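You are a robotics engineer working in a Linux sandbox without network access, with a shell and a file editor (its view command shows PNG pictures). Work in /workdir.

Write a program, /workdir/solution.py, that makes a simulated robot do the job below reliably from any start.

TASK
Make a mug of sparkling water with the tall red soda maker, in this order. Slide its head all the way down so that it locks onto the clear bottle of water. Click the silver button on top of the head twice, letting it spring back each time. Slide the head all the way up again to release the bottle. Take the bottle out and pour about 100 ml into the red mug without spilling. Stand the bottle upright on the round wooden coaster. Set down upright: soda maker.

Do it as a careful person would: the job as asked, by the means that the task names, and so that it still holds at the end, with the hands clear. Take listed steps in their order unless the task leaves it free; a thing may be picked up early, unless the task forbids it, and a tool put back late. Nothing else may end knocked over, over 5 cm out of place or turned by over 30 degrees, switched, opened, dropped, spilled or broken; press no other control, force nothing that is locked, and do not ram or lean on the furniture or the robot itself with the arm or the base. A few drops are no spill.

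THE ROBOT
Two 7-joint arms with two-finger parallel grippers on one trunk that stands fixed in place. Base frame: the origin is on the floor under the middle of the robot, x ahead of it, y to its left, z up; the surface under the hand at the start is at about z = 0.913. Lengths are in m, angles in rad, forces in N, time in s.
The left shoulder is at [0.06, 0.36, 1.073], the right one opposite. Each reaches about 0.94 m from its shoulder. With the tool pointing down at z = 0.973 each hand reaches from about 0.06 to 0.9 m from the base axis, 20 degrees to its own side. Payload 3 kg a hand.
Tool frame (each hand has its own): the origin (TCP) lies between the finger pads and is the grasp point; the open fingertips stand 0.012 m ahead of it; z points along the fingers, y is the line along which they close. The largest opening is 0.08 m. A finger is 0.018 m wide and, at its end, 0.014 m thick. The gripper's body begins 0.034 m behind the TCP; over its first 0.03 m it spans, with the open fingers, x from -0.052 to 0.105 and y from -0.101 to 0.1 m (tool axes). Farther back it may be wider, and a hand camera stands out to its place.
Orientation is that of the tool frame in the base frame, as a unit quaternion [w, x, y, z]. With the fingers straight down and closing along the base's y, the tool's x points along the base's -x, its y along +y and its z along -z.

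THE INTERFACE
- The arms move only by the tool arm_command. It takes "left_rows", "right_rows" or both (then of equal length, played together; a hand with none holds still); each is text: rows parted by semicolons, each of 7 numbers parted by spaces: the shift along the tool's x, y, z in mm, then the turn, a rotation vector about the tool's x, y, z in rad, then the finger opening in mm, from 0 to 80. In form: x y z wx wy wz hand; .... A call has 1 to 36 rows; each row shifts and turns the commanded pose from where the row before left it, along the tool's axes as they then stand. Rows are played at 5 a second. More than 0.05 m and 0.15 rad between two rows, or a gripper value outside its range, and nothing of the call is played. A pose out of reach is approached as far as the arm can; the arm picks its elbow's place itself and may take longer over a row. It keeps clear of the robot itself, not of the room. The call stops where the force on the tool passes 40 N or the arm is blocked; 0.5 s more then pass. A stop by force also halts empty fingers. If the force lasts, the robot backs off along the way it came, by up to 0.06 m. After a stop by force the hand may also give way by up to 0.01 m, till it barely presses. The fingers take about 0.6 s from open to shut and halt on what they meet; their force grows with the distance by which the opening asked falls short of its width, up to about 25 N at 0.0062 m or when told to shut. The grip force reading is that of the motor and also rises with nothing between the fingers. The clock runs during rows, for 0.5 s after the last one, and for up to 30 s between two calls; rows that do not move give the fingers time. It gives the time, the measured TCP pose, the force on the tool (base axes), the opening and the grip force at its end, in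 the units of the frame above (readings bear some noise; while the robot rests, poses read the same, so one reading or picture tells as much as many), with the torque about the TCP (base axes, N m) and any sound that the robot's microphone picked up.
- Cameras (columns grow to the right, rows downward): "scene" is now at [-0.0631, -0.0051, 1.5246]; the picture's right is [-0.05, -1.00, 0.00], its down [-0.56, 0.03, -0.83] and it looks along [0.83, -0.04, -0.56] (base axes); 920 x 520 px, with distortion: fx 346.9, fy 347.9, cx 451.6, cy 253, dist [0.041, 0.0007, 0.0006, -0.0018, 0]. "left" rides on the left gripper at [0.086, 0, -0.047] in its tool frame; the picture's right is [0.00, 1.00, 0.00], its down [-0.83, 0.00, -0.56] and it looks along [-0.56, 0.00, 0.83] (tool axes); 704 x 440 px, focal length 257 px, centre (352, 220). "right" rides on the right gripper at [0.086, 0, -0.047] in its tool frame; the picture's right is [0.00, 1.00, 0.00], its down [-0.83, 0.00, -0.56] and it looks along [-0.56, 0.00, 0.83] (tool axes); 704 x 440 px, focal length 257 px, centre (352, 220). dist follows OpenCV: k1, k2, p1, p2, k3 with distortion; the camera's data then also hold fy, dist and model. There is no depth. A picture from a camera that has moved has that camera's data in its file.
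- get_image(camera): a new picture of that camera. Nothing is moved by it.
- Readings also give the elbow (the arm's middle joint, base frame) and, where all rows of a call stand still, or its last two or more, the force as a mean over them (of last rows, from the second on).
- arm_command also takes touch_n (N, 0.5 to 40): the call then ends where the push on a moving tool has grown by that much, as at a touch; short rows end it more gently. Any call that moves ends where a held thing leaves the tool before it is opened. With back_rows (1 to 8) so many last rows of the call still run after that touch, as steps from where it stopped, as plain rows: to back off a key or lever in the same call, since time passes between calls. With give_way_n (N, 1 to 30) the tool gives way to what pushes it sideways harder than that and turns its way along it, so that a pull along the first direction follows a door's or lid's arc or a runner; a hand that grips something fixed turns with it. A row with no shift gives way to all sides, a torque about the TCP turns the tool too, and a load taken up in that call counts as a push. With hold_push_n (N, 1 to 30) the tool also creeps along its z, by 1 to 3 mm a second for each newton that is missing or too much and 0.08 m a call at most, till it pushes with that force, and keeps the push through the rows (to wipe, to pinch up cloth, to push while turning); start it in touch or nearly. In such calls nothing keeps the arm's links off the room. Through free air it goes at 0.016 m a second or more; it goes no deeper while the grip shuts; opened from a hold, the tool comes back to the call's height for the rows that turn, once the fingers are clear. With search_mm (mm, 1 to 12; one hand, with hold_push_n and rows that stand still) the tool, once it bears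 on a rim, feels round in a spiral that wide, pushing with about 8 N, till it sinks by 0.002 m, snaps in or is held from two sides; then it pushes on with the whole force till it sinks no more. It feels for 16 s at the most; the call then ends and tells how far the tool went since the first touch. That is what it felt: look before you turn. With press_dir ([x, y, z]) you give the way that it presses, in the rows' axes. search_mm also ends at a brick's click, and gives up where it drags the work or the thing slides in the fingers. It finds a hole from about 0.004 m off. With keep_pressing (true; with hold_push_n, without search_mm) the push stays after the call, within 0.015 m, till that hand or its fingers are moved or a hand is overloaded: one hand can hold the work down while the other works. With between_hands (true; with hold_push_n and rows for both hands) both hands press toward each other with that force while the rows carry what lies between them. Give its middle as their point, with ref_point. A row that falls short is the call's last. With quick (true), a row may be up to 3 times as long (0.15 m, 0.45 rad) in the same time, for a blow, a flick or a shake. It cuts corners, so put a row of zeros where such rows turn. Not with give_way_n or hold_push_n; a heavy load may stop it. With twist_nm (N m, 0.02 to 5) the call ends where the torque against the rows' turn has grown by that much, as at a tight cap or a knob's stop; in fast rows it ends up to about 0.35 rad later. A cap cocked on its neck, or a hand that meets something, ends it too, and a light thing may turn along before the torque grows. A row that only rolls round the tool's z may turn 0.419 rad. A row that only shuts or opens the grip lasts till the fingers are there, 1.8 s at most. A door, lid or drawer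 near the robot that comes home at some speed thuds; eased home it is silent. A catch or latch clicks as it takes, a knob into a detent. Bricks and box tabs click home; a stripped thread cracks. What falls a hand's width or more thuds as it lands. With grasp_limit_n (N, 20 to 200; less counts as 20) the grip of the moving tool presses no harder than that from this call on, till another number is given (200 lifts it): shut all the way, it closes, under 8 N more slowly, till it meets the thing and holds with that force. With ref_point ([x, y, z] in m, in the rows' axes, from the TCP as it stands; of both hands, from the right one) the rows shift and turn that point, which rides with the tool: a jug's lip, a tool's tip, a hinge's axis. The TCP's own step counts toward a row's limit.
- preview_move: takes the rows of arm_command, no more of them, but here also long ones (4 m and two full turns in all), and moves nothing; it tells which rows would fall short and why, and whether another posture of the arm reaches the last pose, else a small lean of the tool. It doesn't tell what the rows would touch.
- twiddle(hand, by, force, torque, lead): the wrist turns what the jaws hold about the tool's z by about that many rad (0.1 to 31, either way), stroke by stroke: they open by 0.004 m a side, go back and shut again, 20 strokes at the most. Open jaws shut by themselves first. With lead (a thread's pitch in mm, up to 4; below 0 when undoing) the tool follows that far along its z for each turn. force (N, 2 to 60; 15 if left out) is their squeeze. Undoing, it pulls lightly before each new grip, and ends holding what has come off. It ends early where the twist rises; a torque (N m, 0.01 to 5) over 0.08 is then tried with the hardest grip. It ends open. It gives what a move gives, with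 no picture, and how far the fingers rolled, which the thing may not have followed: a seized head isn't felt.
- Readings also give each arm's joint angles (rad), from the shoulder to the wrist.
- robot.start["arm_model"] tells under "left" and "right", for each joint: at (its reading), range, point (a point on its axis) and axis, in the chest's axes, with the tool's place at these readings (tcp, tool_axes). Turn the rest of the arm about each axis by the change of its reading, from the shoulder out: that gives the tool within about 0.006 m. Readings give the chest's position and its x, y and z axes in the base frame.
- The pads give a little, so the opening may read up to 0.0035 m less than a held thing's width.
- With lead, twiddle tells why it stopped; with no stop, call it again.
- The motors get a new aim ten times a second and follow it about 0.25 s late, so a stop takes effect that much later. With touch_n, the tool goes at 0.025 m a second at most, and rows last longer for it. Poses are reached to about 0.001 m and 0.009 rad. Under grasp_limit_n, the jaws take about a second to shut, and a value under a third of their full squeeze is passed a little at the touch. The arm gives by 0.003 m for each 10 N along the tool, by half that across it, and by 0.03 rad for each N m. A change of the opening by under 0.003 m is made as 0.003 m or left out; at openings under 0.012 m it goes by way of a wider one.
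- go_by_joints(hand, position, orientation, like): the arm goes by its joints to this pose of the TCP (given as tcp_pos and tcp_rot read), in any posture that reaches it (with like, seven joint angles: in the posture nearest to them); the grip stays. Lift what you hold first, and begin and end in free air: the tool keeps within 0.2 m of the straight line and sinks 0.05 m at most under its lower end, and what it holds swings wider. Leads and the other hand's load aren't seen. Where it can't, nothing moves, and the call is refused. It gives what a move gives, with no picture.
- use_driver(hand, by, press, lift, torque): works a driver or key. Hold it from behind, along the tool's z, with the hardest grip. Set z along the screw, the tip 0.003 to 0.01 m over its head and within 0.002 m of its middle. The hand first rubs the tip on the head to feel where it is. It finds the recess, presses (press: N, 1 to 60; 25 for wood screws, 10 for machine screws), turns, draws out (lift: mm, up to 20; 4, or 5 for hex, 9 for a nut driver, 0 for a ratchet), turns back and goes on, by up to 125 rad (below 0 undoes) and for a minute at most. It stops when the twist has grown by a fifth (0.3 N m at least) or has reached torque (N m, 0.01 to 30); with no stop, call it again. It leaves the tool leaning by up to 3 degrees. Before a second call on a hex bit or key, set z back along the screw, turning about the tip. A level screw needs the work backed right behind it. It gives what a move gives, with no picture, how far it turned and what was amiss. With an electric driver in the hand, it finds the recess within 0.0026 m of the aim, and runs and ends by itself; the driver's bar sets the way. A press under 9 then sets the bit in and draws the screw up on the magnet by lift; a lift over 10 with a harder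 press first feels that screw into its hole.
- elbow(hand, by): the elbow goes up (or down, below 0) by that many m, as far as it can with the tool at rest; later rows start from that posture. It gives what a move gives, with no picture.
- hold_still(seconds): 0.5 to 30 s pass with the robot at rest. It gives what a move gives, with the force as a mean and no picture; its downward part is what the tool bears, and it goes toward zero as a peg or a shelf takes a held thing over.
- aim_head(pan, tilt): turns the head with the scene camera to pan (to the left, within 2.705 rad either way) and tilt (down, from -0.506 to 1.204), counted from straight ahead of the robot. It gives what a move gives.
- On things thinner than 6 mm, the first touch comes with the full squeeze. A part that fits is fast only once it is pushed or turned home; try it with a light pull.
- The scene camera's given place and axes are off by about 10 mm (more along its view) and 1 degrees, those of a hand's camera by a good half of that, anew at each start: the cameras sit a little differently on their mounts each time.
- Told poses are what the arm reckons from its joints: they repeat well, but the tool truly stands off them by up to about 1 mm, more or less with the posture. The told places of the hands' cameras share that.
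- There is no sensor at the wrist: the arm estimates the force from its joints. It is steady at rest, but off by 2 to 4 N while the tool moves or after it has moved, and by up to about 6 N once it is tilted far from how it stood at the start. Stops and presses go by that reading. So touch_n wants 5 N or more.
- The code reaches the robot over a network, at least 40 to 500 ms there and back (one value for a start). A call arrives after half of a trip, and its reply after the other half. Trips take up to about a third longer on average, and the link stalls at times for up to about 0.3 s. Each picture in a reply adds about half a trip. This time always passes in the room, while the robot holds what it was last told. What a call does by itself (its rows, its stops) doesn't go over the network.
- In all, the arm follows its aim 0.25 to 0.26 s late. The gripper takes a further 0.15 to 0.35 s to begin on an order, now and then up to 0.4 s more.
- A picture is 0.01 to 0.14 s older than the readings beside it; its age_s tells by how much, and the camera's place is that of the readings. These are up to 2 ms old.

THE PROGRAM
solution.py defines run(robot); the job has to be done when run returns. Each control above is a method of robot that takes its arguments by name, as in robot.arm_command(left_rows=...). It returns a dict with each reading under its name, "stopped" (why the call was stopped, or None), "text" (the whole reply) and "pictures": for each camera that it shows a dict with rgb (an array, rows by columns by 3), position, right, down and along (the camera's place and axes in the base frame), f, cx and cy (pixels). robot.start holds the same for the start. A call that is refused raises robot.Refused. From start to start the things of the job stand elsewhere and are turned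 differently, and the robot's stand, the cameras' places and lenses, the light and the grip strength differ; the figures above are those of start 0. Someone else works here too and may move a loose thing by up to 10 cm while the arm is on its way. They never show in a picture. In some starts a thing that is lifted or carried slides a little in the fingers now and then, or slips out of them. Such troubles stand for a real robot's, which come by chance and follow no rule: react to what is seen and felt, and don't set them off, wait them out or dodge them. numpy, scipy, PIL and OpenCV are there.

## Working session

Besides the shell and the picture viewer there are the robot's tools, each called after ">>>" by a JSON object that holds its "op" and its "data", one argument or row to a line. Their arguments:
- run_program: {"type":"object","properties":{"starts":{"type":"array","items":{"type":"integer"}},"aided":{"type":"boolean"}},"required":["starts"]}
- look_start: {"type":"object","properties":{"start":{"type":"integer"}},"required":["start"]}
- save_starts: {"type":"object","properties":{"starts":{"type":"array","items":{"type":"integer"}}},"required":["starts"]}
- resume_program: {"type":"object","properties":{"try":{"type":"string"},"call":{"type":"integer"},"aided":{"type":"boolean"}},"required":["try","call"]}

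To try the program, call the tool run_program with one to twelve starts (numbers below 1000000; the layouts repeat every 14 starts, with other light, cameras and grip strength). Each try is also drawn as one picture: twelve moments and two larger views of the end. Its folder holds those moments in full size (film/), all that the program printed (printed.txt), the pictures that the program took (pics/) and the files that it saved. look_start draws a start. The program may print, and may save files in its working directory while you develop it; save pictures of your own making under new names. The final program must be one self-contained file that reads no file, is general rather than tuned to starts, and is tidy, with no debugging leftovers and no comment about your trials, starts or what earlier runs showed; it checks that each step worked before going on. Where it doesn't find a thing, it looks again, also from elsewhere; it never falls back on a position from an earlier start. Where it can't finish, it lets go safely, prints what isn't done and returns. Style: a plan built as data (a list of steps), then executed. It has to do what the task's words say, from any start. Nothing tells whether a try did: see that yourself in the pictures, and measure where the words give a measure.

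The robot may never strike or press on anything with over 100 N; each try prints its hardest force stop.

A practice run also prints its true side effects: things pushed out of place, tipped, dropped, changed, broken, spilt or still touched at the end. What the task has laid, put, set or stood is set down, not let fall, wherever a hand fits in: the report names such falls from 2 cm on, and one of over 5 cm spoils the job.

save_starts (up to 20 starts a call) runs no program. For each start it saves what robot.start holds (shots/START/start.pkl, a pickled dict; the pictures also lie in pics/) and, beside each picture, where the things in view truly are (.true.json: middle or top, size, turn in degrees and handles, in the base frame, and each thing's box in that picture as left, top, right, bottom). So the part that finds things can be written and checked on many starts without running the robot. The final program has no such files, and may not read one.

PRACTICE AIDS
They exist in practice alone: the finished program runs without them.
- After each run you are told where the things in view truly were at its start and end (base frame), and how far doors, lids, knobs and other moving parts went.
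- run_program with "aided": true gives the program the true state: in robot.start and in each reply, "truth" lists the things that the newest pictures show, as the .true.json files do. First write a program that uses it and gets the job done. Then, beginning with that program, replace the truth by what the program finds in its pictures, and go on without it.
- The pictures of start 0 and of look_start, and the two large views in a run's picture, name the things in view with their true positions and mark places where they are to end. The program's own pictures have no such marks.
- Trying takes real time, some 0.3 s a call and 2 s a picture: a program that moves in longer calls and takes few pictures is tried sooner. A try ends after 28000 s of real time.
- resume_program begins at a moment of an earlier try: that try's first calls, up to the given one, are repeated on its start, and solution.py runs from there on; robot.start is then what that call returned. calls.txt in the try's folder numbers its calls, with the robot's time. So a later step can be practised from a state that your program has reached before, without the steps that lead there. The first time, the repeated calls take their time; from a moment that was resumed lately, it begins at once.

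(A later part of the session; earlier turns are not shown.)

```bash
cd /workdir; wc -l src/main.py; cat src/main.py | sed -n 1,480p
```

```text
911 src/main.py
"""Make a mug of sparkling water with the soda maker.

The left hand does the work. The scene camera finds things roughly; the hand camera, calibrated on
its own fingers, finds them exactly, watches the bottle in the grip and reads the level in the mug.
Lengths are in metres and angles in degrees.
"""
import copy
from collections import namedtuple
from functools import cached_property

import cv2
import numpy as np
from scipy.optimize import least_squares
from scipy.spatial.transform import Rotation

X, Y, UP = np.eye(3)
TABLE = 0.913

# The robot.
SHOULDER = np.array([0.06, 0.36, 1.073])
WRIST_LENGTH = 0.207
FINGER_HALF_WIDTH = 0.009
OPEN, SHUT = 80, 0
CAMERA_PLACE = np.array([0.0863, 0.0, -0.0473])
CAMERA_AXES = np.array([[0, 1, 0], [-0.8269, 0, -0.5623], [-0.5623, 0, 0.8269]]).T
FINGER_EDGES = np.array([                       # of the shut left finger in the tool frame
    [[11.47, -7.95, -4.50], [11.37, -8.00, 7.51]],
    [[11.30, -13.04, 7.52], [11.25, -13.12, -4.76]],
    [[11.51, -14.87, -7.20], [12.77, -23.02, -21.53]],
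    [[12.86, -23.59, -23.21], [12.85, -23.61, -29.03]],
    [[-4.49, -6.67, -6.39], [9.35, -6.67, -6.40]],
    [[-6.88, -11.92, -15.60], [-6.22, -7.20, -7.33]],
    [[9.83, -8.59, 10.21], [9.50, -12.09, 10.50]]]) / 1000

# The soda maker; its parts are measured from the top of the button with the head up.
BUTTON_TOP = TABLE + 0.388
BUTTON_RADIUS, BUTTON_WALL = 0.018, 0.0066
HEAD_TRAVEL = 0.083
HANDLE_REACH, HANDLE_DROP, HANDLE_RADIUS = 0.072, 0.033, 0.005
SEAT_HEIGHT = 0.020

# The bottle: ten-sided, with a metal ring round its neck.
RING_HEIGHT, RING_RADIUS, RING_WIRE = 0.2053, 0.0265, 0.0015
LIP_ABOVE_RING, NECK_RADIUS = 0.0147, 0.025
FLAT_YAW = 18
FLATS_GAP = (0.046, 0.0506)                     # the opening when two flats of the neck are held
GRIP = np.array([-0.0035, 0.0, 0.004])          # the ring's middle in the tool frame
CARRY_HIGH, CARRY_LOW = TABLE + 0.415, TABLE + 0.335

# The mug and the coaster.
MUG_RIM, MUG_RADIUS, MUG_DEPTH = TABLE + 0.095, 0.038, 0.089
COASTER_TOP, COASTER_RADIUS = TABLE + 0.006, 0.048

# Pouring.
WANTED_ML, ENOUGH_ML = 100, 92
FIRST_TILT, LAST_TILT, TILT_STEP, REST_TILT = 80, 94, 2.0, 5.0
ML_PER_DEGREE = 33
POUR_LEAN = 12


class Failure(Exception):
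    """A step did not work."""


class Lost(Failure):
    """The mug or the coaster has to be looked for again."""


# ---------------------------------------------------------------- geometry

def turn(axis, degrees):
    return Rotation.from_rotvec(np.radians(degrees) * np.asarray(axis, float)).as_matrix()


def tool(yaw, pitch=0.0):
    """Orientation with the fingers pointing along yaw, pitch below level, and the camera on top."""
    return turn(UP, yaw) @ turn(Y, pitch) @ np.column_stack([UP, -Y, X])


def at_height(point, z):
    return np.array([point[0], point[1], z])


def apart(a, b):
    """Horizontal distance."""
    return np.linalg.norm((a - b)[..., :2], axis=-1)


def bearing(point, origin=SHOULDER):
    return np.degrees(np.arctan2(point[1] - origin[1], point[0] - origin[0]))


def heading(point, least=27):
    """A yaw for a level hand at this point that keeps the wrist 0.38 m or more from the shoulder."""
    far = apart(point, SHOULDER)
    cosine = (far ** 2 + WRIST_LENGTH ** 2 - 0.38 ** 2) / (2 * far * WRIST_LENGTH)
    return bearing(point) + max(np.degrees(np.arccos(np.clip(cosine, -1, 1))), least)


def grid(*spans):
    """All points whose coordinates are each a number or run through a (first, last, step) span."""
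    ticks = [np.arange(s[0], s[1] + 1e-9, s[2]) if isinstance(s, tuple) else [s] for s in spans]
    return np.stack(np.meshgrid(*ticks, indexing='ij'), -1).reshape(-1, len(spans))


def around(point, reach, step):
    return point + grid((-reach, reach, step), (-reach, reach, step), 0.0)


def arc(radius, middle, half, count):
    angle = np.radians(middle + np.linspace(-half, half, count))
    return radius * np.stack([np.cos(angle), np.sin(angle), np.zeros(count)], -1)


def circle(radius, count, z=0.0):
    return arc(radius, 0, 180, count + 1)[1:] + z * UP


def disc(radius, z=0.0):
    return np.concatenate([circle(radius, 12, z), circle(radius / 2, 6, z)])


def strokes(path):
    """The short straight pieces of a path."""
    return np.stack([path[:-1], path[1:]], 1)


# ---------------------------------------------------------------- pictures

def ramp(value, low, high):
    return np.clip((value - low) / (high - low), 0, 1)


class View:
    """A picture with the camera that took it; error is the camera's shift and turn on its mount."""

    def __init__(self, picture, error=np.zeros(6)):
        self.told = np.array(picture['position']), np.column_stack([picture[k] for k in ('right', 'down', 'along')])
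        self.focal = np.array([picture['f'], picture.get('fy', picture['f'])])
        self.centre = np.array([picture['cx'], picture['cy']]) - 0.5
        self.dist = picture.get('dist')
        self.rgb = np.asarray(picture['rgb'], np.float32)
        self.mount(error)

    def mount(self, error):
        place, axes = self.told
        self.origin = place + axes @ error[:3]
        self.axes = axes @ Rotation.from_rotvec(error[3:]).as_matrix()
        return self

    @cached_property
    def tool_pose(self):
        """Where the tool stood, for a picture of the hand camera."""
        orientation = self.told[1] @ CAMERA_AXES.T
        return self.told[0] - orientation @ CAMERA_PLACE, orientation

    def project(self, points):
        local = (points - self.origin) @ self.axes
        depth = np.maximum(local[..., 2], 1e-3)
        x, y = local[..., 0] / depth, local[..., 1] / depth
        if self.dist is not None:
            k1, k2, p1, p2, k3 = self.dist
            r2 = np.minimum(x * x + y * y, 4.0)
            gain = 1 + r2 * (k1 + r2 * (k2 + r2 * k3))
            x, y = (x * gain + 2 * p1 * x * y + p2 * (r2 + 2 * x * x),
                    y * gain + 2 * p2 * x * y + p1 * (r2 + 2 * y * y))
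        return np.stack([x, y], -1) * self.focal + self.centre

    @cached_property
    def log(self):
        return np.log(cv2.GaussianBlur(self.rgb, (0, 0), 0.7) + 6)

    @cached_property
    def colours(self):
        """For each colour that matters, how well each pixel fits it, from 0 to 1."""
        r, g, b = self.log.transpose(2, 0, 1)
        warm, yellow = r - g, g - b
        red = ramp(warm, 0.28, 0.48) * ramp(0.62 * warm - yellow, -0.07, 0.07)
        tan = ramp(warm, 0.06, 0.16) * ramp(warm, 0.55, 0.42) * ramp(yellow, 0.14, 0.26) * ramp(yellow, 0.85, 0.7)
        cream = ramp(warm, -0.15, -0.05) * ramp(warm, 0.42, 0.3) * ramp(yellow, 0.04, 0.14) * ramp(yellow, 0.8, 0.6)
        plain = ramp(np.hypot(warm, yellow), 0.4, 0.22)
        return {'red': red, 'not red': 1 - red, 'tan': tan, 'not tan': 1 - tan, 'cream': cream,
                'red or cream': np.maximum(red, cream), 'plain': plain, 'silver': plain * ramp(g, 3.8, 4.4)}


def sample(field, pixels, outside=np.nan):
    """Values of a picture-sized array at a table of pixels."""
    pixels = np.clip(pixels, -9, 9999).astype(np.float32)
    return np.concatenate([cv2.remap(field, pixels[i:i + 30000], None, cv2.INTER_LINEAR, borderValue=(outside,) * 3)
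                           for i in range(0, len(pixels), 30000)])


def match(view, pattern, put):
    """How well a pattern of coloured points fits, for each of the ways in which put lays it out."""
    return np.prod([sample(view.colours[name], view.project(put(points)), 0.0).mean(1)
                    for name, points in pattern], 0)


def search(view, pattern, places, least):
    """The place at which the pattern fits best, or None where it fits nowhere."""
    score = match(view, pattern, lambda points: places[:, None] + points)
    if score.max() < least:
        return None
    return places[(score >= 0.95 * score.max()) & (apart(places, places[score.argmax()]) < 0.03)].mean(0)


def across(view, outline):
    """Unit directions in the picture from the left to the right of each stroke."""
    ends = view.project(outline)
    along = ends[:, 1] - ends[:, 0]
    return along[:, ::-1] * [-1, 1] / (np.linalg.norm(along, axis=1, keepdims=True) + 1e-9)


def find_edges(view, outline, field, reach):
    """Where the field falls most steeply across each stroke: the pixels, the directions, the falls."""
    middle, normal = view.project(outline.mean(1)), across(view, outline)
    shifts = np.arange(-reach - 1.0, reach + 1.1, 0.5)
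    lines = middle[:, None] + shifts[:, None] * normal[:, None]
    along = normal[:, None, ::-1] * [1, -1]
    profile = np.mean([sample(field, lines + side * along) for side in (-1, 0, 1)], 0)
    fall = np.nan_to_num(profile[:, :-3] - profile[:, 3:])
    best = fall[:, 1:-1].argmax(1) + 1
    before, peak, after = (fall[np.arange(len(fall)), best + k] for k in (-1, 0, 1))
    fine = np.clip(0.5 * (after - before) / np.maximum(2 * peak - before - after, 1e-6), -0.5, 0.5)
    return middle + (shifts[best] + 0.75 + 0.5 * fine)[:, None] * normal, normal, peak


def fit(model, fields, guess, spread, reaches, least):
    """Adjust the parameters until the (view, outline) pairs of the model lie on edges of the fields.

    Returns the parameters and the share of the strokes that lie on an edge.
    """
    guess, spread = np.array(guess, float), np.array(spread, float)

    def misfit(x):
        return np.concatenate([((view.project(outline.mean(1)) - pixels) * normal).sum(1)[fall > least]
                               for (view, outline), (pixels, normal, fall) in zip(model(x), edges)])

    best = guess
    for reach in reaches:
        edges = [find_edges(*sight, field, reach) for sight, field in zip(model(best), fields)]
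        best = least_squares(lambda x: np.concatenate([misfit(x), (x - guess) / spread]), best, loss='cauchy',
                             f_scale=max(0.5, reach / 4), x_scale=spread, max_nfev=12).x
    return best, np.sum(np.abs(misfit(best)) < 1.2) / sum(len(fall) for _, _, fall in edges)


# ---------------------------------------------------------------- finding things

HEAD = [('silver', disc(0.012)), ('red', circle(0.027, 16, -0.007))]
MAKER = HEAD + [('red', grid(0.05, (-0.025, 0.025, 0.01), (-0.27, -0.09, 0.03))),
                ('not red', grid(0.05, (-0.06, 0.06, 0.12), (-0.27, 0.0, 0.03))),
                ('not red', grid(0.0, (-0.02, 0.02, 0.02), (-0.39, -0.35, 0.01)))]
MUG = [('cream', disc(0.028)), ('red', circle(0.040, 24)), ('red or cream', disc(0.02, -0.08)),
       ('not red', circle(0.062, 20))]
COASTER = [('tan', disc(0.040)), ('tan', circle(0.041, 20)), ('not tan', circle(0.057, 20))]

# For the scene camera: a pattern, the places to try and the least score.
IN_SCENE = {'soda maker': (MAKER, grid((0.5, 1.1, 0.008), (-0.6, 0.6, 0.005), BUTTON_TOP), 0.25),
            'mug': (MUG, grid((0.15, 0.65, 0.005), (-0.6, 0.6, 0.005), MUG_RIM), 0.2),
            'coaster': (COASTER, grid((0.15, 0.65, 0.005), (-0.6, 0.6, 0.005), COASTER_TOP), 0.75)}
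HEAD_AIMS = [(0.0, 0.65), (0.35, 0.8), (-0.35, 0.8), (0.0, 0.45)]


def finger_outline(view, gap):
    position, orientation = view.tool_pose
    left = np.concatenate([strokes(np.linspace(a, b, 1 + max(2, round(np.linalg.norm(b - a) / 0.002))))
                           for a, b in FINGER_EDGES]) - gap / 2 * Y
    return position + np.concatenate([left, left[:, ::-1] * [1, -1, 1]]) @ orientation.T


def camera_error(views, gaps):
    """How the hand camera sits on its mount, from where it sees the white fingers, or None."""
    outlines = [finger_outline(view, gap) for view, gap in zip(views, gaps)]
    fields = [np.sqrt(view.rgb.min(2)) for view in views]
    shifts = grid((-0.0195, 0.0195, 0.0015), (-0.0195, 0.0195, 0.0015), (-0.024, 0.024, 0.002))
    score = 0
    for view, outline, field in zip(views, outlines, fields):
        pixels, step = view.project(outline.mean(1) - (shifts @ view.axes.T)[:, None]), 3 * across(view, outline)
        score += np.clip(np.nan_to_num(sample(field, pixels - step) - sample(field, pixels + step)), -2, 3).sum(1)
    error, share = fit(lambda x: [(copy.copy(view).mount(x), outline) for view, outline in zip(views, outlines)],
                       fields, [*shifts[score.argmax()], 0, 0, 0], [0.01] * 3 + [0.003] * 3, (5, 3, 2), 0.6)
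    return error if share > 0.5 else None


def pale_on_red(view):
    return 1.45 * view.rgb[..., 1] - view.rgb[..., 0]


def find_button(view, near, reach):
    """The middle of the button's top, within reach of near and at its height, or None."""
    rough = search(view, HEAD, around(near, reach, 0.002), 0.4)
    if rough is None:
        return None
    away = bearing(rough, view.origin)
    outline = np.concatenate([strokes(arc(BUTTON_RADIUS, away, 85, 20)),
                              strokes(arc(BUTTON_RADIUS, away + 180, 85, 20) - BUTTON_WALL * UP)])
    top, share = fit(lambda x: [(view, outline + x)], [pale_on_red(view)], rough, [0.01, 0.01, 1e-5], (7, 4, 2.5), 4)
    return top if share > 0.5 else None


def find_facing(view, button):
    """The direction from the head's bright U-shaped handle to the button, or None."""
    yaws = np.arange(-60, 60.1, 0.5)
    turns = np.array([turn(UP, -yaw) for yaw in yaws])

    def brightness(wider):
        bar = grid(-HANDLE_REACH - wider, (-0.016, 0.016, 0.002), -HANDLE_DROP)
        leg = grid((-0.066, -0.046, 0.002), 0.0245 + wider, -HANDLE_DROP)
        handle = np.concatenate([bar, leg, leg * [1, -1, 1]])
        return sample(view.log.min(2), view.project(button + handle @ turns), 0.0).mean(1)

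    score = brightness(0) - (brightness(0.0075) + brightness(-0.0075)) / 2
    return yaws[score >= 0.85 * score.max()].mean() if score.max() > 0.55 else None


def follow_mug(view, near):
    """The middle of the mug's rim, if it is within a few millimetres of near, or None."""
    outline = strokes(arc(MUG_RADIUS, 0, 180, 61))
    rim, share = fit(lambda x: [(view, outline + x)], [pale_on_red(view)], near, [0.01, 0.01, 0.002], (12, 6, 2.5), 4)
    return rim if share > 0.4 and abs(rim[2] - MUG_RIM) < 0.005 else None


def find_mug(view, near):
    """The middle of the mug's rim, or None."""
    rough = search(view, MUG, around(at_height(near, MUG_RIM), 0.14, 0.0025), 0.12)
    return None if rough is None else follow_mug(view, rough)


def water_in_mug(view, rim):
    """Millilitres in the mug, from where grey water meets the cream wall on the far side."""
    depths = np.arange(0.006, MUG_DEPTH + 0.006, 0.0005)
    wall = rim + arc(MUG_RADIUS, bearing(rim, view.origin), 55, 45) - depths[:, None, None] * UP
    yellow = sample(view.log, view.project(wall)) @ [0.5, 0.5, -1.0]
    profile = np.median(yellow[:, np.isfinite(yellow).all(0)], axis=1)
    step = np.convolve(profile, np.repeat([-1 / 6, 1 / 6], 6), 'valid')
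    if not step.max() > 0.06:
        return 0.0
    depth = depths[step.argmax() + 5] + 0.00025
    return max(0.0, 1e6 * np.pi * MUG_RADIUS ** 2 * (MUG_DEPTH - depth))


def find_coaster(view, near, side):
    """The middle of the coaster from its far edge (side 0) or its near edge (side 180), or None."""
    middle = bearing(near, view.origin) + side
    pattern = [('tan', arc(COASTER_RADIUS - 0.004, middle, 65, 24)),
               ('not tan', arc(COASTER_RADIUS + (0.011 if side else 0.005), middle, 65, 24))]
    rough = search(view, pattern, around(at_height(near, COASTER_TOP), 0.046, 0.002), 0.4)
    if rough is None:
        return None
    outline = strokes(arc(COASTER_RADIUS, middle, 80, 33) + (TABLE - COASTER_TOP if side else 0) * UP)
    field = view.rgb[..., 0] - view.rgb[..., 2]
    top, share = fit(lambda x: [(view, outline + x)], [field], rough, [0.01, 0.01, 1e-4], (5, 2.5), 4)
    return top if share > 0.45 else None


def find_free_spot(view, mug, coaster):
    """A bare piece of table between the mug and the coaster, or as near to there as there is one."""
    middle = at_height((mug + coaster) / 2, TABLE)
    places = middle + grid((-0.15, 0.02, 0.01), (-0.25, 0.25, 0.01), 0.0)
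    shade = sample(view.log, view.project(places[:, None] + np.concatenate([disc(0.075), disc(0.055)])))
    odd = ~(np.abs(shade - np.nanmedian(shade, axis=(0, 1))).max(2) < 0.55)
    cost = (apart(places, middle) + odd.mean(1)
            + 10 * np.maximum(0.14 - apart(places, mug), 0) + 10 * np.maximum(0.115 - apart(places, coaster), 0))
    return places[cost.argmin()]


def ring_scores(view, places, axes):
    """How much the picture looks like the neck ring, with these axes, at each of the places."""
    middle = places.mean(0)
    spokes = circle(RING_RADIUS, 90) @ axes.T
    line = middle + spokes
    wire = np.cross(np.roll(line, -1, 0) - np.roll(line, 1, 0), line - view.origin)
    wire *= RING_WIRE / np.linalg.norm(wire, axis=1, keepdims=True)
    pixels, step = view.project(places[:, None] + spokes), view.project(line + wire) - view.project(line)
    out_a, in_a, in_b, out_b = (sample(view.log, pixels + k * step) for k in (-1.4, -0.6, 0.6, 1.4))

    def differ(a, b):
        return np.minimum(np.linalg.norm(a - b, axis=-1), 0.5)

    def darker(a, b):
        return np.clip(b.max(-1) - a.max(-1), -0.1, 0.2)

    score = (darker(in_a, out_a) + darker(in_b, out_b) + np.sqrt(differ(in_a, out_a) * differ(in_b, out_b))
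             - 0.5 * differ(in_a, in_b))
    weight = np.where(spokes @ (view.origin - middle) > 0, 2.0, 1.0) * np.isfinite(score)
    return (np.nan_to_num(score) * weight).sum(1) / (weight.sum(1) + 3)


def find_standing_ring(view, near, reach, rise=0.001):
    """The middle of the neck ring of the bottle standing upright, or None."""
    places = near + grid((-reach, reach, 0.001), (-reach, reach, 0.001), (-rise, rise, 0.001))
    score = ring_scores(view, places, np.eye(3))
    return places[score >= 0.97 * score.max()].mean(0) if score.max() > 0.3 else None


def find_held_ring(view):
    """The middle of the neck ring in the tool frame, or None."""
    position, orientation = view.tool_pose
    holds = GRIP + grid((-0.018, 0.003, 0.001), 0.0, (-0.008, 0.016, 0.001))
    score = np.max([ring_scores(view, position + holds @ orientation.T,
                                orientation @ turn(Y, pitch) @ turn(UP, sag) @ tool(0))
                    for pitch in (-3, 0, 3, 6) for sag in (-5, 0)], 0)
    return holds[score.argmax()] if score.max() > 0.2 else None


# ---------------------------------------------------------------- the robot

class Hand:
    """One arm, moved to absolute poses; aim is the pose that it was last sent to."""

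    def __init__(self, robot, side):
        self.robot, self.side, self.reply, self.opening = robot, side, robot.start, OPEN
        self.aim = self.pose

    @property
    def pose(self):
        w, x, y, z = self.reply[self.side + '_tcp_rot']
        return np.array(self.reply[self.side + '_tcp_pos']), Rotation.from_quat([x, y, z, w]).as_matrix()

    @property
    def gap(self):
        return self.reply[self.side + '_finger_gap']

    def play(self, poses, **options):
        """One row to each of the poses. Tells whether the arm was stopped on the way."""
        rows = []
        for position, orientation in poses:
            shift = self.aim[1].T @ (position - self.aim[0]) * 1000
            spin = Rotation.from_matrix(self.aim[1].T @ orientation).as_rotvec()
            rows.append(' '.join('%.5f' % value for value in (*shift, *spin, self.opening)))
            self.aim = position, orientation
        for first in range(0, len(rows), 36):
            self.reply = self.robot.arm_command(**{self.side + '_rows': '; '.join(rows[first:first + 36])}, **options)
            if self.reply['stopped']:
                break
        if self.reply['stopped'] or 'out of reach' in self.reply['text']:
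            self.aim = self.pose
        return bool(self.reply['stopped'])

    def line(self, position, orientation, step, spin):
        start, posture = self.aim
        whole = Rotation.from_matrix(posture.T @ orientation).as_rotvec(degrees=True)
        count = max(1, int(np.ceil(max(np.linalg.norm(position - start) / step, np.linalg.norm(whole) / spin))))
        return [(start + (position - start) * k, posture @ turn(whole, k)) for k in np.arange(1, count + 1) / count]

    def follow(self, poses, slack=0.008):
        """Go through the poses in free air."""
        if self.play(poses):
            raise Failure('the arm was stopped: %s' % self.reply['stopped'])
        if np.linalg.norm(self.pose[0] - poses[-1][0]) > slack:
            raise Failure('a pose is out of reach')

    def move(self, position, orientation=None, step=0.03, spin=7.0, slack=0.008):
        orientation = self.aim[1] if orientation is None else orientation
        self.follow(self.line(np.array(position, float), orientation, step, spin), slack)

    def shift(self, by, **how):
        self.move(self.aim[0] + by, **how)

    def touch(self, height, force, step):
        """Go straight up or down to this height until the push grows by force. Tells whether it did."""
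        return self.play(self.line(at_height(self.aim[0], height), self.aim[1], step, 7.0), touch_n=force)

    def grip(self, opening):
        self.opening = opening
        self.play([self.aim])


class Job:
    """The robot and what it knows so far."""

    def __init__(self, robot):
        self.robot, self.hand = robot, Hand(robot, 'left')
        self.error = None               # of the hand camera on its mount
        self.scene = None               # the last view of the scene camera
        self.button = None              # the middle of the button's top, wherever the head is
        self.facing = 0.0               # from the front of the soda maker to its back
        self.clicks = 0
        self.ring = None                # the neck ring of the standing bottle
        self.hold = None                # the neck ring in the tool frame while the bottle is held
```

```bash
cd /workdir; cat src/main.py | sed -n 481,1000p; cat src/tail.py; cat dev/build.sh
```

```text
        self.mug = self.coaster = None
        self.poured = 0.0

    def look(self):
        picture = self.robot.get_image(camera='left')['pictures']['left']
        return View(picture) if self.error is None else View(picture, self.error)

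    def look_around(self, *names):
        """Rough places of things, from the scene camera."""
        found = {}
        for pan, tilt in HEAD_AIMS:
            self.robot.aim_head(pan=pan, tilt=tilt)
            view = View(self.robot.get_image(camera='scene')['pictures']['scene'])
            self.scene = self.scene if found else view
            for name in names:
                place = found[name] if name in found else search(view, *IN_SCENE[name])
                if place is not None:
                    found[name] = place
            if len(found) == len(names):
                return [found[name] for name in names]
        raise Failure('the %s is not to be seen' % ' or the '.join(name for name in names if name not in found))

    @property
    def head_is_down(self):
        return self.button[2] < BUTTON_TOP - HEAD_TRAVEL / 2

    def by_button(self, front, up):
        """The point so far in front of the button's top and so far above it."""
        return self.button - front * turn(UP, self.facing) @ X + up * UP

    def at_maker(self, pitch=0.0):
        """An orientation square to two flats of the bottle's neck, with the wrist within reach."""
        side = -1 if self.facing - FLAT_YAW - bearing(self.button) > 15.5 else 1
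        return tool(self.facing + side * FLAT_YAW, pitch)


def stand_aside(job):
    """Take the left hand to where it hides nothing from the scene camera."""
    job.hand.move([0.45, 0.36, 1.42], step=0.04, slack=0.05)
    job.hand.move([0.50, 0.36, 1.38], tool(45, 10), slack=0.05)


def clear_view(job):
    right = Hand(job.robot, 'right')
    right.move(at_height(right.aim[0] / 2 + [0.15, -0.25, 0], 1.47), step=0.04, slack=0.1)
    right.move([0.25, -0.62, 1.42], step=0.04, slack=0.1)
    stand_aside(job)


# ---------------------------------------------------------------- working the soda maker

def calibrate(job):
    views, gaps = [], []
    for opening in (OPEN, SHUT):
        job.hand.grip(opening)
        job.hand.play([job.hand.aim])
        views.append(job.look())
        gaps.append(job.hand.gap)
    job.error = camera_error(views, gaps)


def sight_maker(job, within):
    """Look at the head from close by: it has to be within this distance of where it is expected."""
    job.hand.opening = SHUT
    job.hand.move(job.by_button(0.125, 0.034), job.at_maker(20))
    view = job.look()
    button = find_button(view, job.button, 0.03)
    if button is None or apart(button, job.button) > within:
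        raise Failure('the head is not where it should be')
    job.button = button
    return view


def find_maker(job):
    """Find the head from afar, whether it is up or down, then take its exact place and facing."""
    if job.button is None:
        job.button, = job.look_around('soda maker')
    for front, up in ((0.28, 0.10), (0.33, 0.12), (0.25, 0.15)):
        job.hand.move(at_height(job.by_button(front, 0), BUTTON_TOP + up), job.at_maker(), step=0.04, slack=0.1)
        if job.error is None:
            calibrate(job)
        if job.error is None:
            continue
        view = job.look()
        for height in sorted((BUTTON_TOP, BUTTON_TOP - HEAD_TRAVEL), key=lambda z: abs(z - job.button[2])):
            button = find_button(view, at_height(job.button, height), 0.18)
            if button is not None:
                job.button = button
                facing = find_facing(sight_maker(job, 0.03), job.button)
                if facing is None:
                    raise Failure('the handle of the head is not to be seen')
                job.facing = facing
                return
    job.button = None
    stand_aside(job)
    raise Failure('the hand camera does not see the soda maker')


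def slide_head(job, way):
    """From beside the handle's bar, push it up (way 1) or down (way -1) to the end of its travel."""
    top = BUTTON_TOP - (HEAD_TRAVEL if way < 0 else 0)
    end = top - HANDLE_DROP - way * (HANDLE_RADIUS + FINGER_HALF_WIDTH)
    for force in (14, 18, 24):
        if not job.hand.touch(end + way * 0.009, force, 0.01):
            raise Failure('the fingers missed the handle')
        if way * (end - job.hand.pose[0][2]) < 0.003:
            job.button = at_height(job.button, top)
            job.hand.shift(-way * 0.02 * UP, step=0.01)
            return
    raise Failure('the head sticks')


def lower_head(job):
    job.hand.move(job.by_button(HANDLE_REACH, 0.0), job.at_maker())
    slide_head(job, -1)
    job.hand.move(job.by_button(HANDLE_REACH + 0.01, 0.034))
    sight_maker(job, 0.004)


def click_twice(job):
    hand, orientation = job.hand, job.at_maker(22)
    force = 8
    while job.clicks < 2:
        above = at_height(job.button - 0.005 * orientation[:, 2], job.button[2] + 0.032)
        hand.move(above, orientation)
        hand.shift(-0.012 * UP, step=0.005)
        hand.touch(job.button[2] + 0.003, force, 0.0015)
        if 'click' in hand.reply['text']:
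            job.clicks += 1
        else:
            force += 5
        hand.move(above, step=0.008)
        sight_maker(job, 0.003)
        if force > 20:
            raise Failure('the button does not click')


def raise_head(job):
    job.hand.move(job.by_button(0.12, 0.0), job.at_maker())
    job.hand.move(job.by_button(0.12, -0.058))
    job.hand.move(job.by_button(HANDLE_REACH, -0.058), step=0.015)
    slide_head(job, 1)
    job.hand.move(at_height(job.by_button(0.125, 0), job.hand.aim[0][2]))
    sight_maker(job, 0.004)


# ---------------------------------------------------------------- handling the bottle

def held_ring(job):
    position, orientation = job.hand.aim
    return position + orientation @ job.hold


def check_hold(job, view, slack):
    """See how the bottle sits in the fingers. Tells whether it is within slack of where it should."""
    hold = find_held_ring(view)
    if hold is not None:
        job.hold = hold
    down, _, forward = (GRIP - job.hold) * [1, 1, -1]
    return down < slack and abs(forward) < slack + 0.002


def pick_up(job, orientation, stand_offs=(0.015,)):
    """Grip the standing bottle by two flats of its neck and lift it clear of the ground."""
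    hand = job.hand
    for twist in (0, 12, -12):
        turned = turn(UP, twist) @ orientation
        hand.grip(OPEN)
        for stand_off in stand_offs:
            hand.move(job.ring - turned @ (GRIP + stand_off * UP), turned, step=0.02)
            view = job.look()
            ring = find_standing_ring(view, job.ring, 0.012)
            if ring is None:
                raise Failure('the bottle is not where it should be')
            job.ring = ring
        hand.shift(job.ring - turned @ GRIP - view.tool_pose[0], step=0.006)
        hand.grip(SHUT)
        if FLATS_GAP[0] < hand.gap < FLATS_GAP[1]:
            job.hold, job.ring = GRIP, None
            hand.shift(0.009 * UP, step=0.003)
            return
        stand_offs = stand_offs[-1:]
    hand.grip(OPEN)
    raise Failure('the fingers get no firm hold of the bottle')


def set_down(job, place, ground):
    """Lower the upright bottle at this place until it bears on the ground, and let go."""
    hand = job.hand
    bearing_pose = at_height(place, ground + RING_HEIGHT) - hand.aim[1] @ job.hold
    hand.move(at_height(bearing_pose, hand.aim[0][2]), step=0.02)
    hand.move(at_height(bearing_pose, min(hand.aim[0][2], bearing_pose[2] + 0.016)), step=0.02)
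    for _ in range(3):
        before = hand.pose[0][2]
        if not hand.touch(bearing_pose[2] - 0.02, 6, 0.002):
            raise Failure('the bottle finds no ground')
        if hand.pose[0][2] < bearing_pose[2] + 0.004 or hand.pose[0][2] > before - 0.002:
            break
    expected, job.hold = at_height(held_ring(job), ground + RING_HEIGHT), None
    hand.grip(OPEN)
    ring = find_standing_ring(job.look(), expected, 0.022)
    job.ring = expected if ring is None else ring


def carry(job, place, orientation, height):
    """Take the upright bottle over the things on the table to this place and height."""
    hand = job.hand
    top = max(hand.aim[0][2], height)
    if top > hand.aim[0][2] + 0.002:
        hand.move(at_height(hand.aim[0], top), step=0.025)
    hand.move(at_height(place, top), orientation)
    if top > height + 0.002:
        hand.move(at_height(place, height))


def set_aside(job):
    spot = find_free_spot(job.scene, job.mug, job.coaster)
    carry(job, spot, tool(heading(spot)), CARRY_LOW)
    set_down(job, spot, TABLE)


def survey(job):
    """From in front of the soda maker, where the hand hides nothing, find the mug and the coaster."""
    carry(job, job.by_button(0.14, 0), job.at_maker(), CARRY_HIGH)
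    job.mug, job.coaster = job.look_around('mug', 'coaster')


def take_bottle(job):
    hand, orientation = job.hand, job.at_maker()
    if job.hold is None:
        job.ring = at_height(job.button, TABLE + SEAT_HEIGHT + RING_HEIGHT)
        hand.opening = OPEN
        hand.move(job.by_button(0.14, -0.10), orientation)
        pick_up(job, orientation, (0.106, 0.015))
    hand.move(at_height(job.by_button(0.14, 0), hand.aim[0][2]), step=0.015)
    survey(job)


# ---------------------------------------------------------------- pouring

def pouring_pose(job, tilt, ahead=-0.010, short=0.016, above=0.062, lean=POUR_LEAN):
    """The tool pose that tips the bottle to the right with its lip so placed from the middle of the mug's rim."""
    yaw = heading(job.mug, 35)
    _, right, forward = tool(yaw).T
    tip = turn(forward, tilt)
    orientation = tip @ tool(yaw - lean)
    lip = at_height(job.mug, MUG_RIM + above) + ahead * forward - short * right
    return lip - tip @ (LIP_ABOVE_RING * UP + NECK_RADIUS * right) - orientation @ job.hold, orientation


def upright_pose(job):
    return pouring_pose(job, 0, -0.04, 0.09, 0.265, 0)


def see_mug(job, finder):
    """Look at the mug, its water and the grip from a pose of the pour."""
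    view = job.look()
    rim = finder(view, job.mug)
    if rim is None:
        raise Lost('the mug is not where it should be')
    job.mug = rim
    if not check_hold(job, view, 0.007):
        raise Failure('the bottle has slid in the fingers')
    return view


def dose(job, tilt):
    """Tip the bottle to this tilt for a moment and back, in one call so that the timing is exact."""
    rest = tilt - REST_TILT
    tilts = [*np.linspace(rest, tilt, 5)[1:], *[tilt] * 8, tilt - REST_TILT / 2, *[rest] * 6]
    job.hand.follow([pouring_pose(job, angle) for angle in tilts])


def head_for(ml):
    """How many millilitres have to stand above the lip for one dose to give so many."""
    return ml + 7.0 * np.sqrt(ml)


def fill_mug(job):
    hand = job.hand
    hand.move(*pouring_pose(job, 60, -0.075, 0.03, 0.212), step=0.02, spin=4.6)
    see_mug(job, find_mug)
    hand.move(*pouring_pose(job, 72, -0.035, 0.016, 0.122), step=0.02, spin=3.4)
    see_mug(job, follow_mug)
    tilt = FIRST_TILT + job.poured / ML_PER_DEGREE
    while job.poured < ENOUGH_ML:
        if tilt > LAST_TILT:
            raise Failure('no water comes')
        hand.move(*pouring_pose(job, tilt - REST_TILT), step=0.01, spin=1.7)
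        dose(job, tilt)
        before, view = job.poured, job.look()
        rim = follow_mug(view, job.mug)
        if rim is None:
            raise Lost('the mug is not where it should be')
        job.mug, job.poured = rim, water_in_mug(view, rim)
        gain, need = max(job.poured - before, 0), max(WANTED_ML - job.poured, 0)
        tilt += min((head_for(need) - head_for(gain) + gain) / ML_PER_DEGREE, TILT_STEP)
        if job.poured < ENOUGH_ML and not check_hold(job, view, 0.007):
            raise Failure('the bottle has slid in the fingers')


def pour(job):
    hand = job.hand
    if job.hold is None:
        pick_up(job, hand.aim[1])
    for regrips in range(3):
        position, orientation = upright_pose(job)
        carry(job, position, orientation, position[2])
        if check_hold(job, job.look(), 0.004) or regrips == 2:
            break
        set_aside(job)
        pick_up(job, hand.aim[1])
    try:
        fill_mug(job)
    finally:
        if hand.aim[0][2] < MUG_RIM + 0.12:
            hand.move(*pouring_pose(job, 70, -0.010, 0.018, 0.11), step=0.02, spin=4.6)
        hand.move(*pouring_pose(job, 50, -0.02, 0.04, 0.20), step=0.02, spin=4.6)
        hand.move(*upright_pose(job), step=0.02, spin=4.6)
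    print('The mug holds about %.0f ml.' % job.poured)


# ---------------------------------------------------------------- finishing

def stand_on_coaster(job):
    hand = job.hand
    if job.hold is None:
        pick_up(job, hand.aim[1])
    orientation = tool(heading(job.coaster))
    carry(job, job.coaster, orientation, CARRY_LOW)
    hand.shift(-0.11 * orientation[:, 2], slack=0.04)
    view = job.look()
    check_hold(job, view, 0.004)
    coaster = find_coaster(view, job.coaster, 0)
    for tolerance in (0.007, 0.012, 0.02):
        if coaster is None:
            raise Lost('the coaster is not where it should be')
        job.coaster = coaster
        if job.hold is None:
            pick_up(job, orientation)
        set_down(job, coaster, COASTER_TOP)
        hand.move(job.ring - orientation @ (GRIP + 0.10 * UP), step=0.02, slack=0.04)
        coaster = find_coaster(job.look(), job.coaster, 180)
        if coaster is not None and apart(coaster, job.ring) < tolerance:
            return
    raise Failure('the bottle does not come to stand on the middle of the coaster')


def withdraw(job):
    """Back the empty hand out of whatever it is near, and raise it."""
    hand = job.hand
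    near_bottle = job.ring is not None and apart(hand.aim[0], job.ring) < 0.09
    if near_bottle or (job.button is not None and apart(hand.aim[0], job.button) < 0.12):
        hand.shift(-0.11 * hand.aim[1][:, 2], step=0.02, slack=0.05)
    hand.move(at_height(hand.aim[0], max(hand.aim[0][2], CARRY_HIGH)), slack=0.1)


def finish(job):
    withdraw(job)
    stand_aside(job)
    job.look_around('soda maker')


def let_go(job):
    """Stand the bottle down if it is held, and take the hand away."""
    if job.hold is not None:
        if apart(held_ring(job), job.button) < 0.12:
            set_down(job, job.button, TABLE + SEAT_HEIGHT)
        else:
            set_aside(job)
    withdraw(job)


def find_maker_again(job, failure):
    if job.hold is None:
        withdraw(job)
        find_maker(job)


def regain(job, failure):
    """Look for the mug and the coaster anew if one of them has gone."""
    if isinstance(failure, Lost):
        if job.hold is None:
            pick_up(job, job.hand.aim[1])
        survey(job)


def nothing(job, failure):
    pass


Step = namedtuple('Step', 'goal do tries recover')
PLAN = [
    Step('move the arms out of the view', clear_view, 1, nothing),
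    Step('find the soda maker', find_maker, 3, nothing),
    Step('slide the head down onto the bottle', lower_head, 3, find_maker_again),
    Step('click the button twice', click_twice, 3, find_maker_again),
    Step('slide the head up', raise_head, 3, find_maker_again),
    Step('take the bottle out', take_bottle, 3, find_maker_again),
    Step('pour about 100 ml into the mug', pour, 6, regain),
    Step('stand the bottle on the coaster', stand_on_coaster, 3, regain),
    Step('take the hand away and see that the soda maker stands upright', finish, 1, nothing),
]


def attempt(job, step):
    """Do a step, recovering and trying again when it fails. Tells whether it is done."""
    failure = None
    for _ in range(step.tries):
        try:
            if failure is not None:
                step.recover(job, failure)
            step.do(job)
            return True
        except (Failure, job.robot.Refused) as error:
            failure = error
            print('Trouble with "%s": %s.' % (step.goal, error))
    return False


def run(robot):
    job = Job(robot)
    for index, step in enumerate(PLAN):
        if not attempt(job, step):
            try:
                let_go(job)
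            except (Failure, robot.Refused) as error:
                print('Trouble in letting go: %s.' % error)
            print('Not done: %s.' % '; '.join(left.goal for left in PLAN[index:]))
            return
    print('Done.')


# ---- development logging
import pickle as _pk, traceback as _tb, time as _tm
_run, _play, _look = run, Hand.play, Job.look
_log = open('log.txt', 'w'); _J = []
def _p(*a): print(*a, file=_log, flush=True)
def _who():
    return '>'.join(f.name for f in _tb.extract_stack()[:-2] if f.name not in ('run', '_lrun', 'attempt', 'move', 'follow', 'shift', 'w', '<module>') and 'solution' in f.filename)
def _lplay(self, poses, **o):
    r = _play(self, poses, **o); l = self.reply
    extra = [x[:70] for x in l['text'].split('\n') if not x.startswith(('t:', 'left_', 'right_', 'chest', 'head pan', 'left joints', 'right joints'))]
    _p(l['t'], _who(), np.round(self.pose[0], 4).tolist(), 'F', np.round(l[self.side + '_force'], 0).tolist(), self.gap, extra or '')
    return r
Hand.play = _lplay
def _wrap(name):
    f = globals()[name]
    def w(*a, **k):
        t = _tm.process_time(); r = f(*a, **k); _p('   ', name, None if r is None else np.round(r, 4).tolist(), '%.1fs' % (_tm.process_time() - t), a[1] if name == 'dose' else ''); return r
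    globals()[name] = w
for _n in 'camera_error find_button find_facing follow_mug water_in_mug find_coaster find_free_spot find_standing_ring find_held_ring dose'.split(): _wrap(_n)
def run(robot):
    try: _run(robot)
    except Exception: print(_tb.format_exc()[-600:])
#!/bin/sh
cd /workdir; if [ "$1" = clean ]; then cp src/main.py solution.py; else cat src/main.py src/tail.py $1 > solution.py; fi; python -c "import ast;ast.parse(open('solution.py').read())"; wc -l solution.py
```

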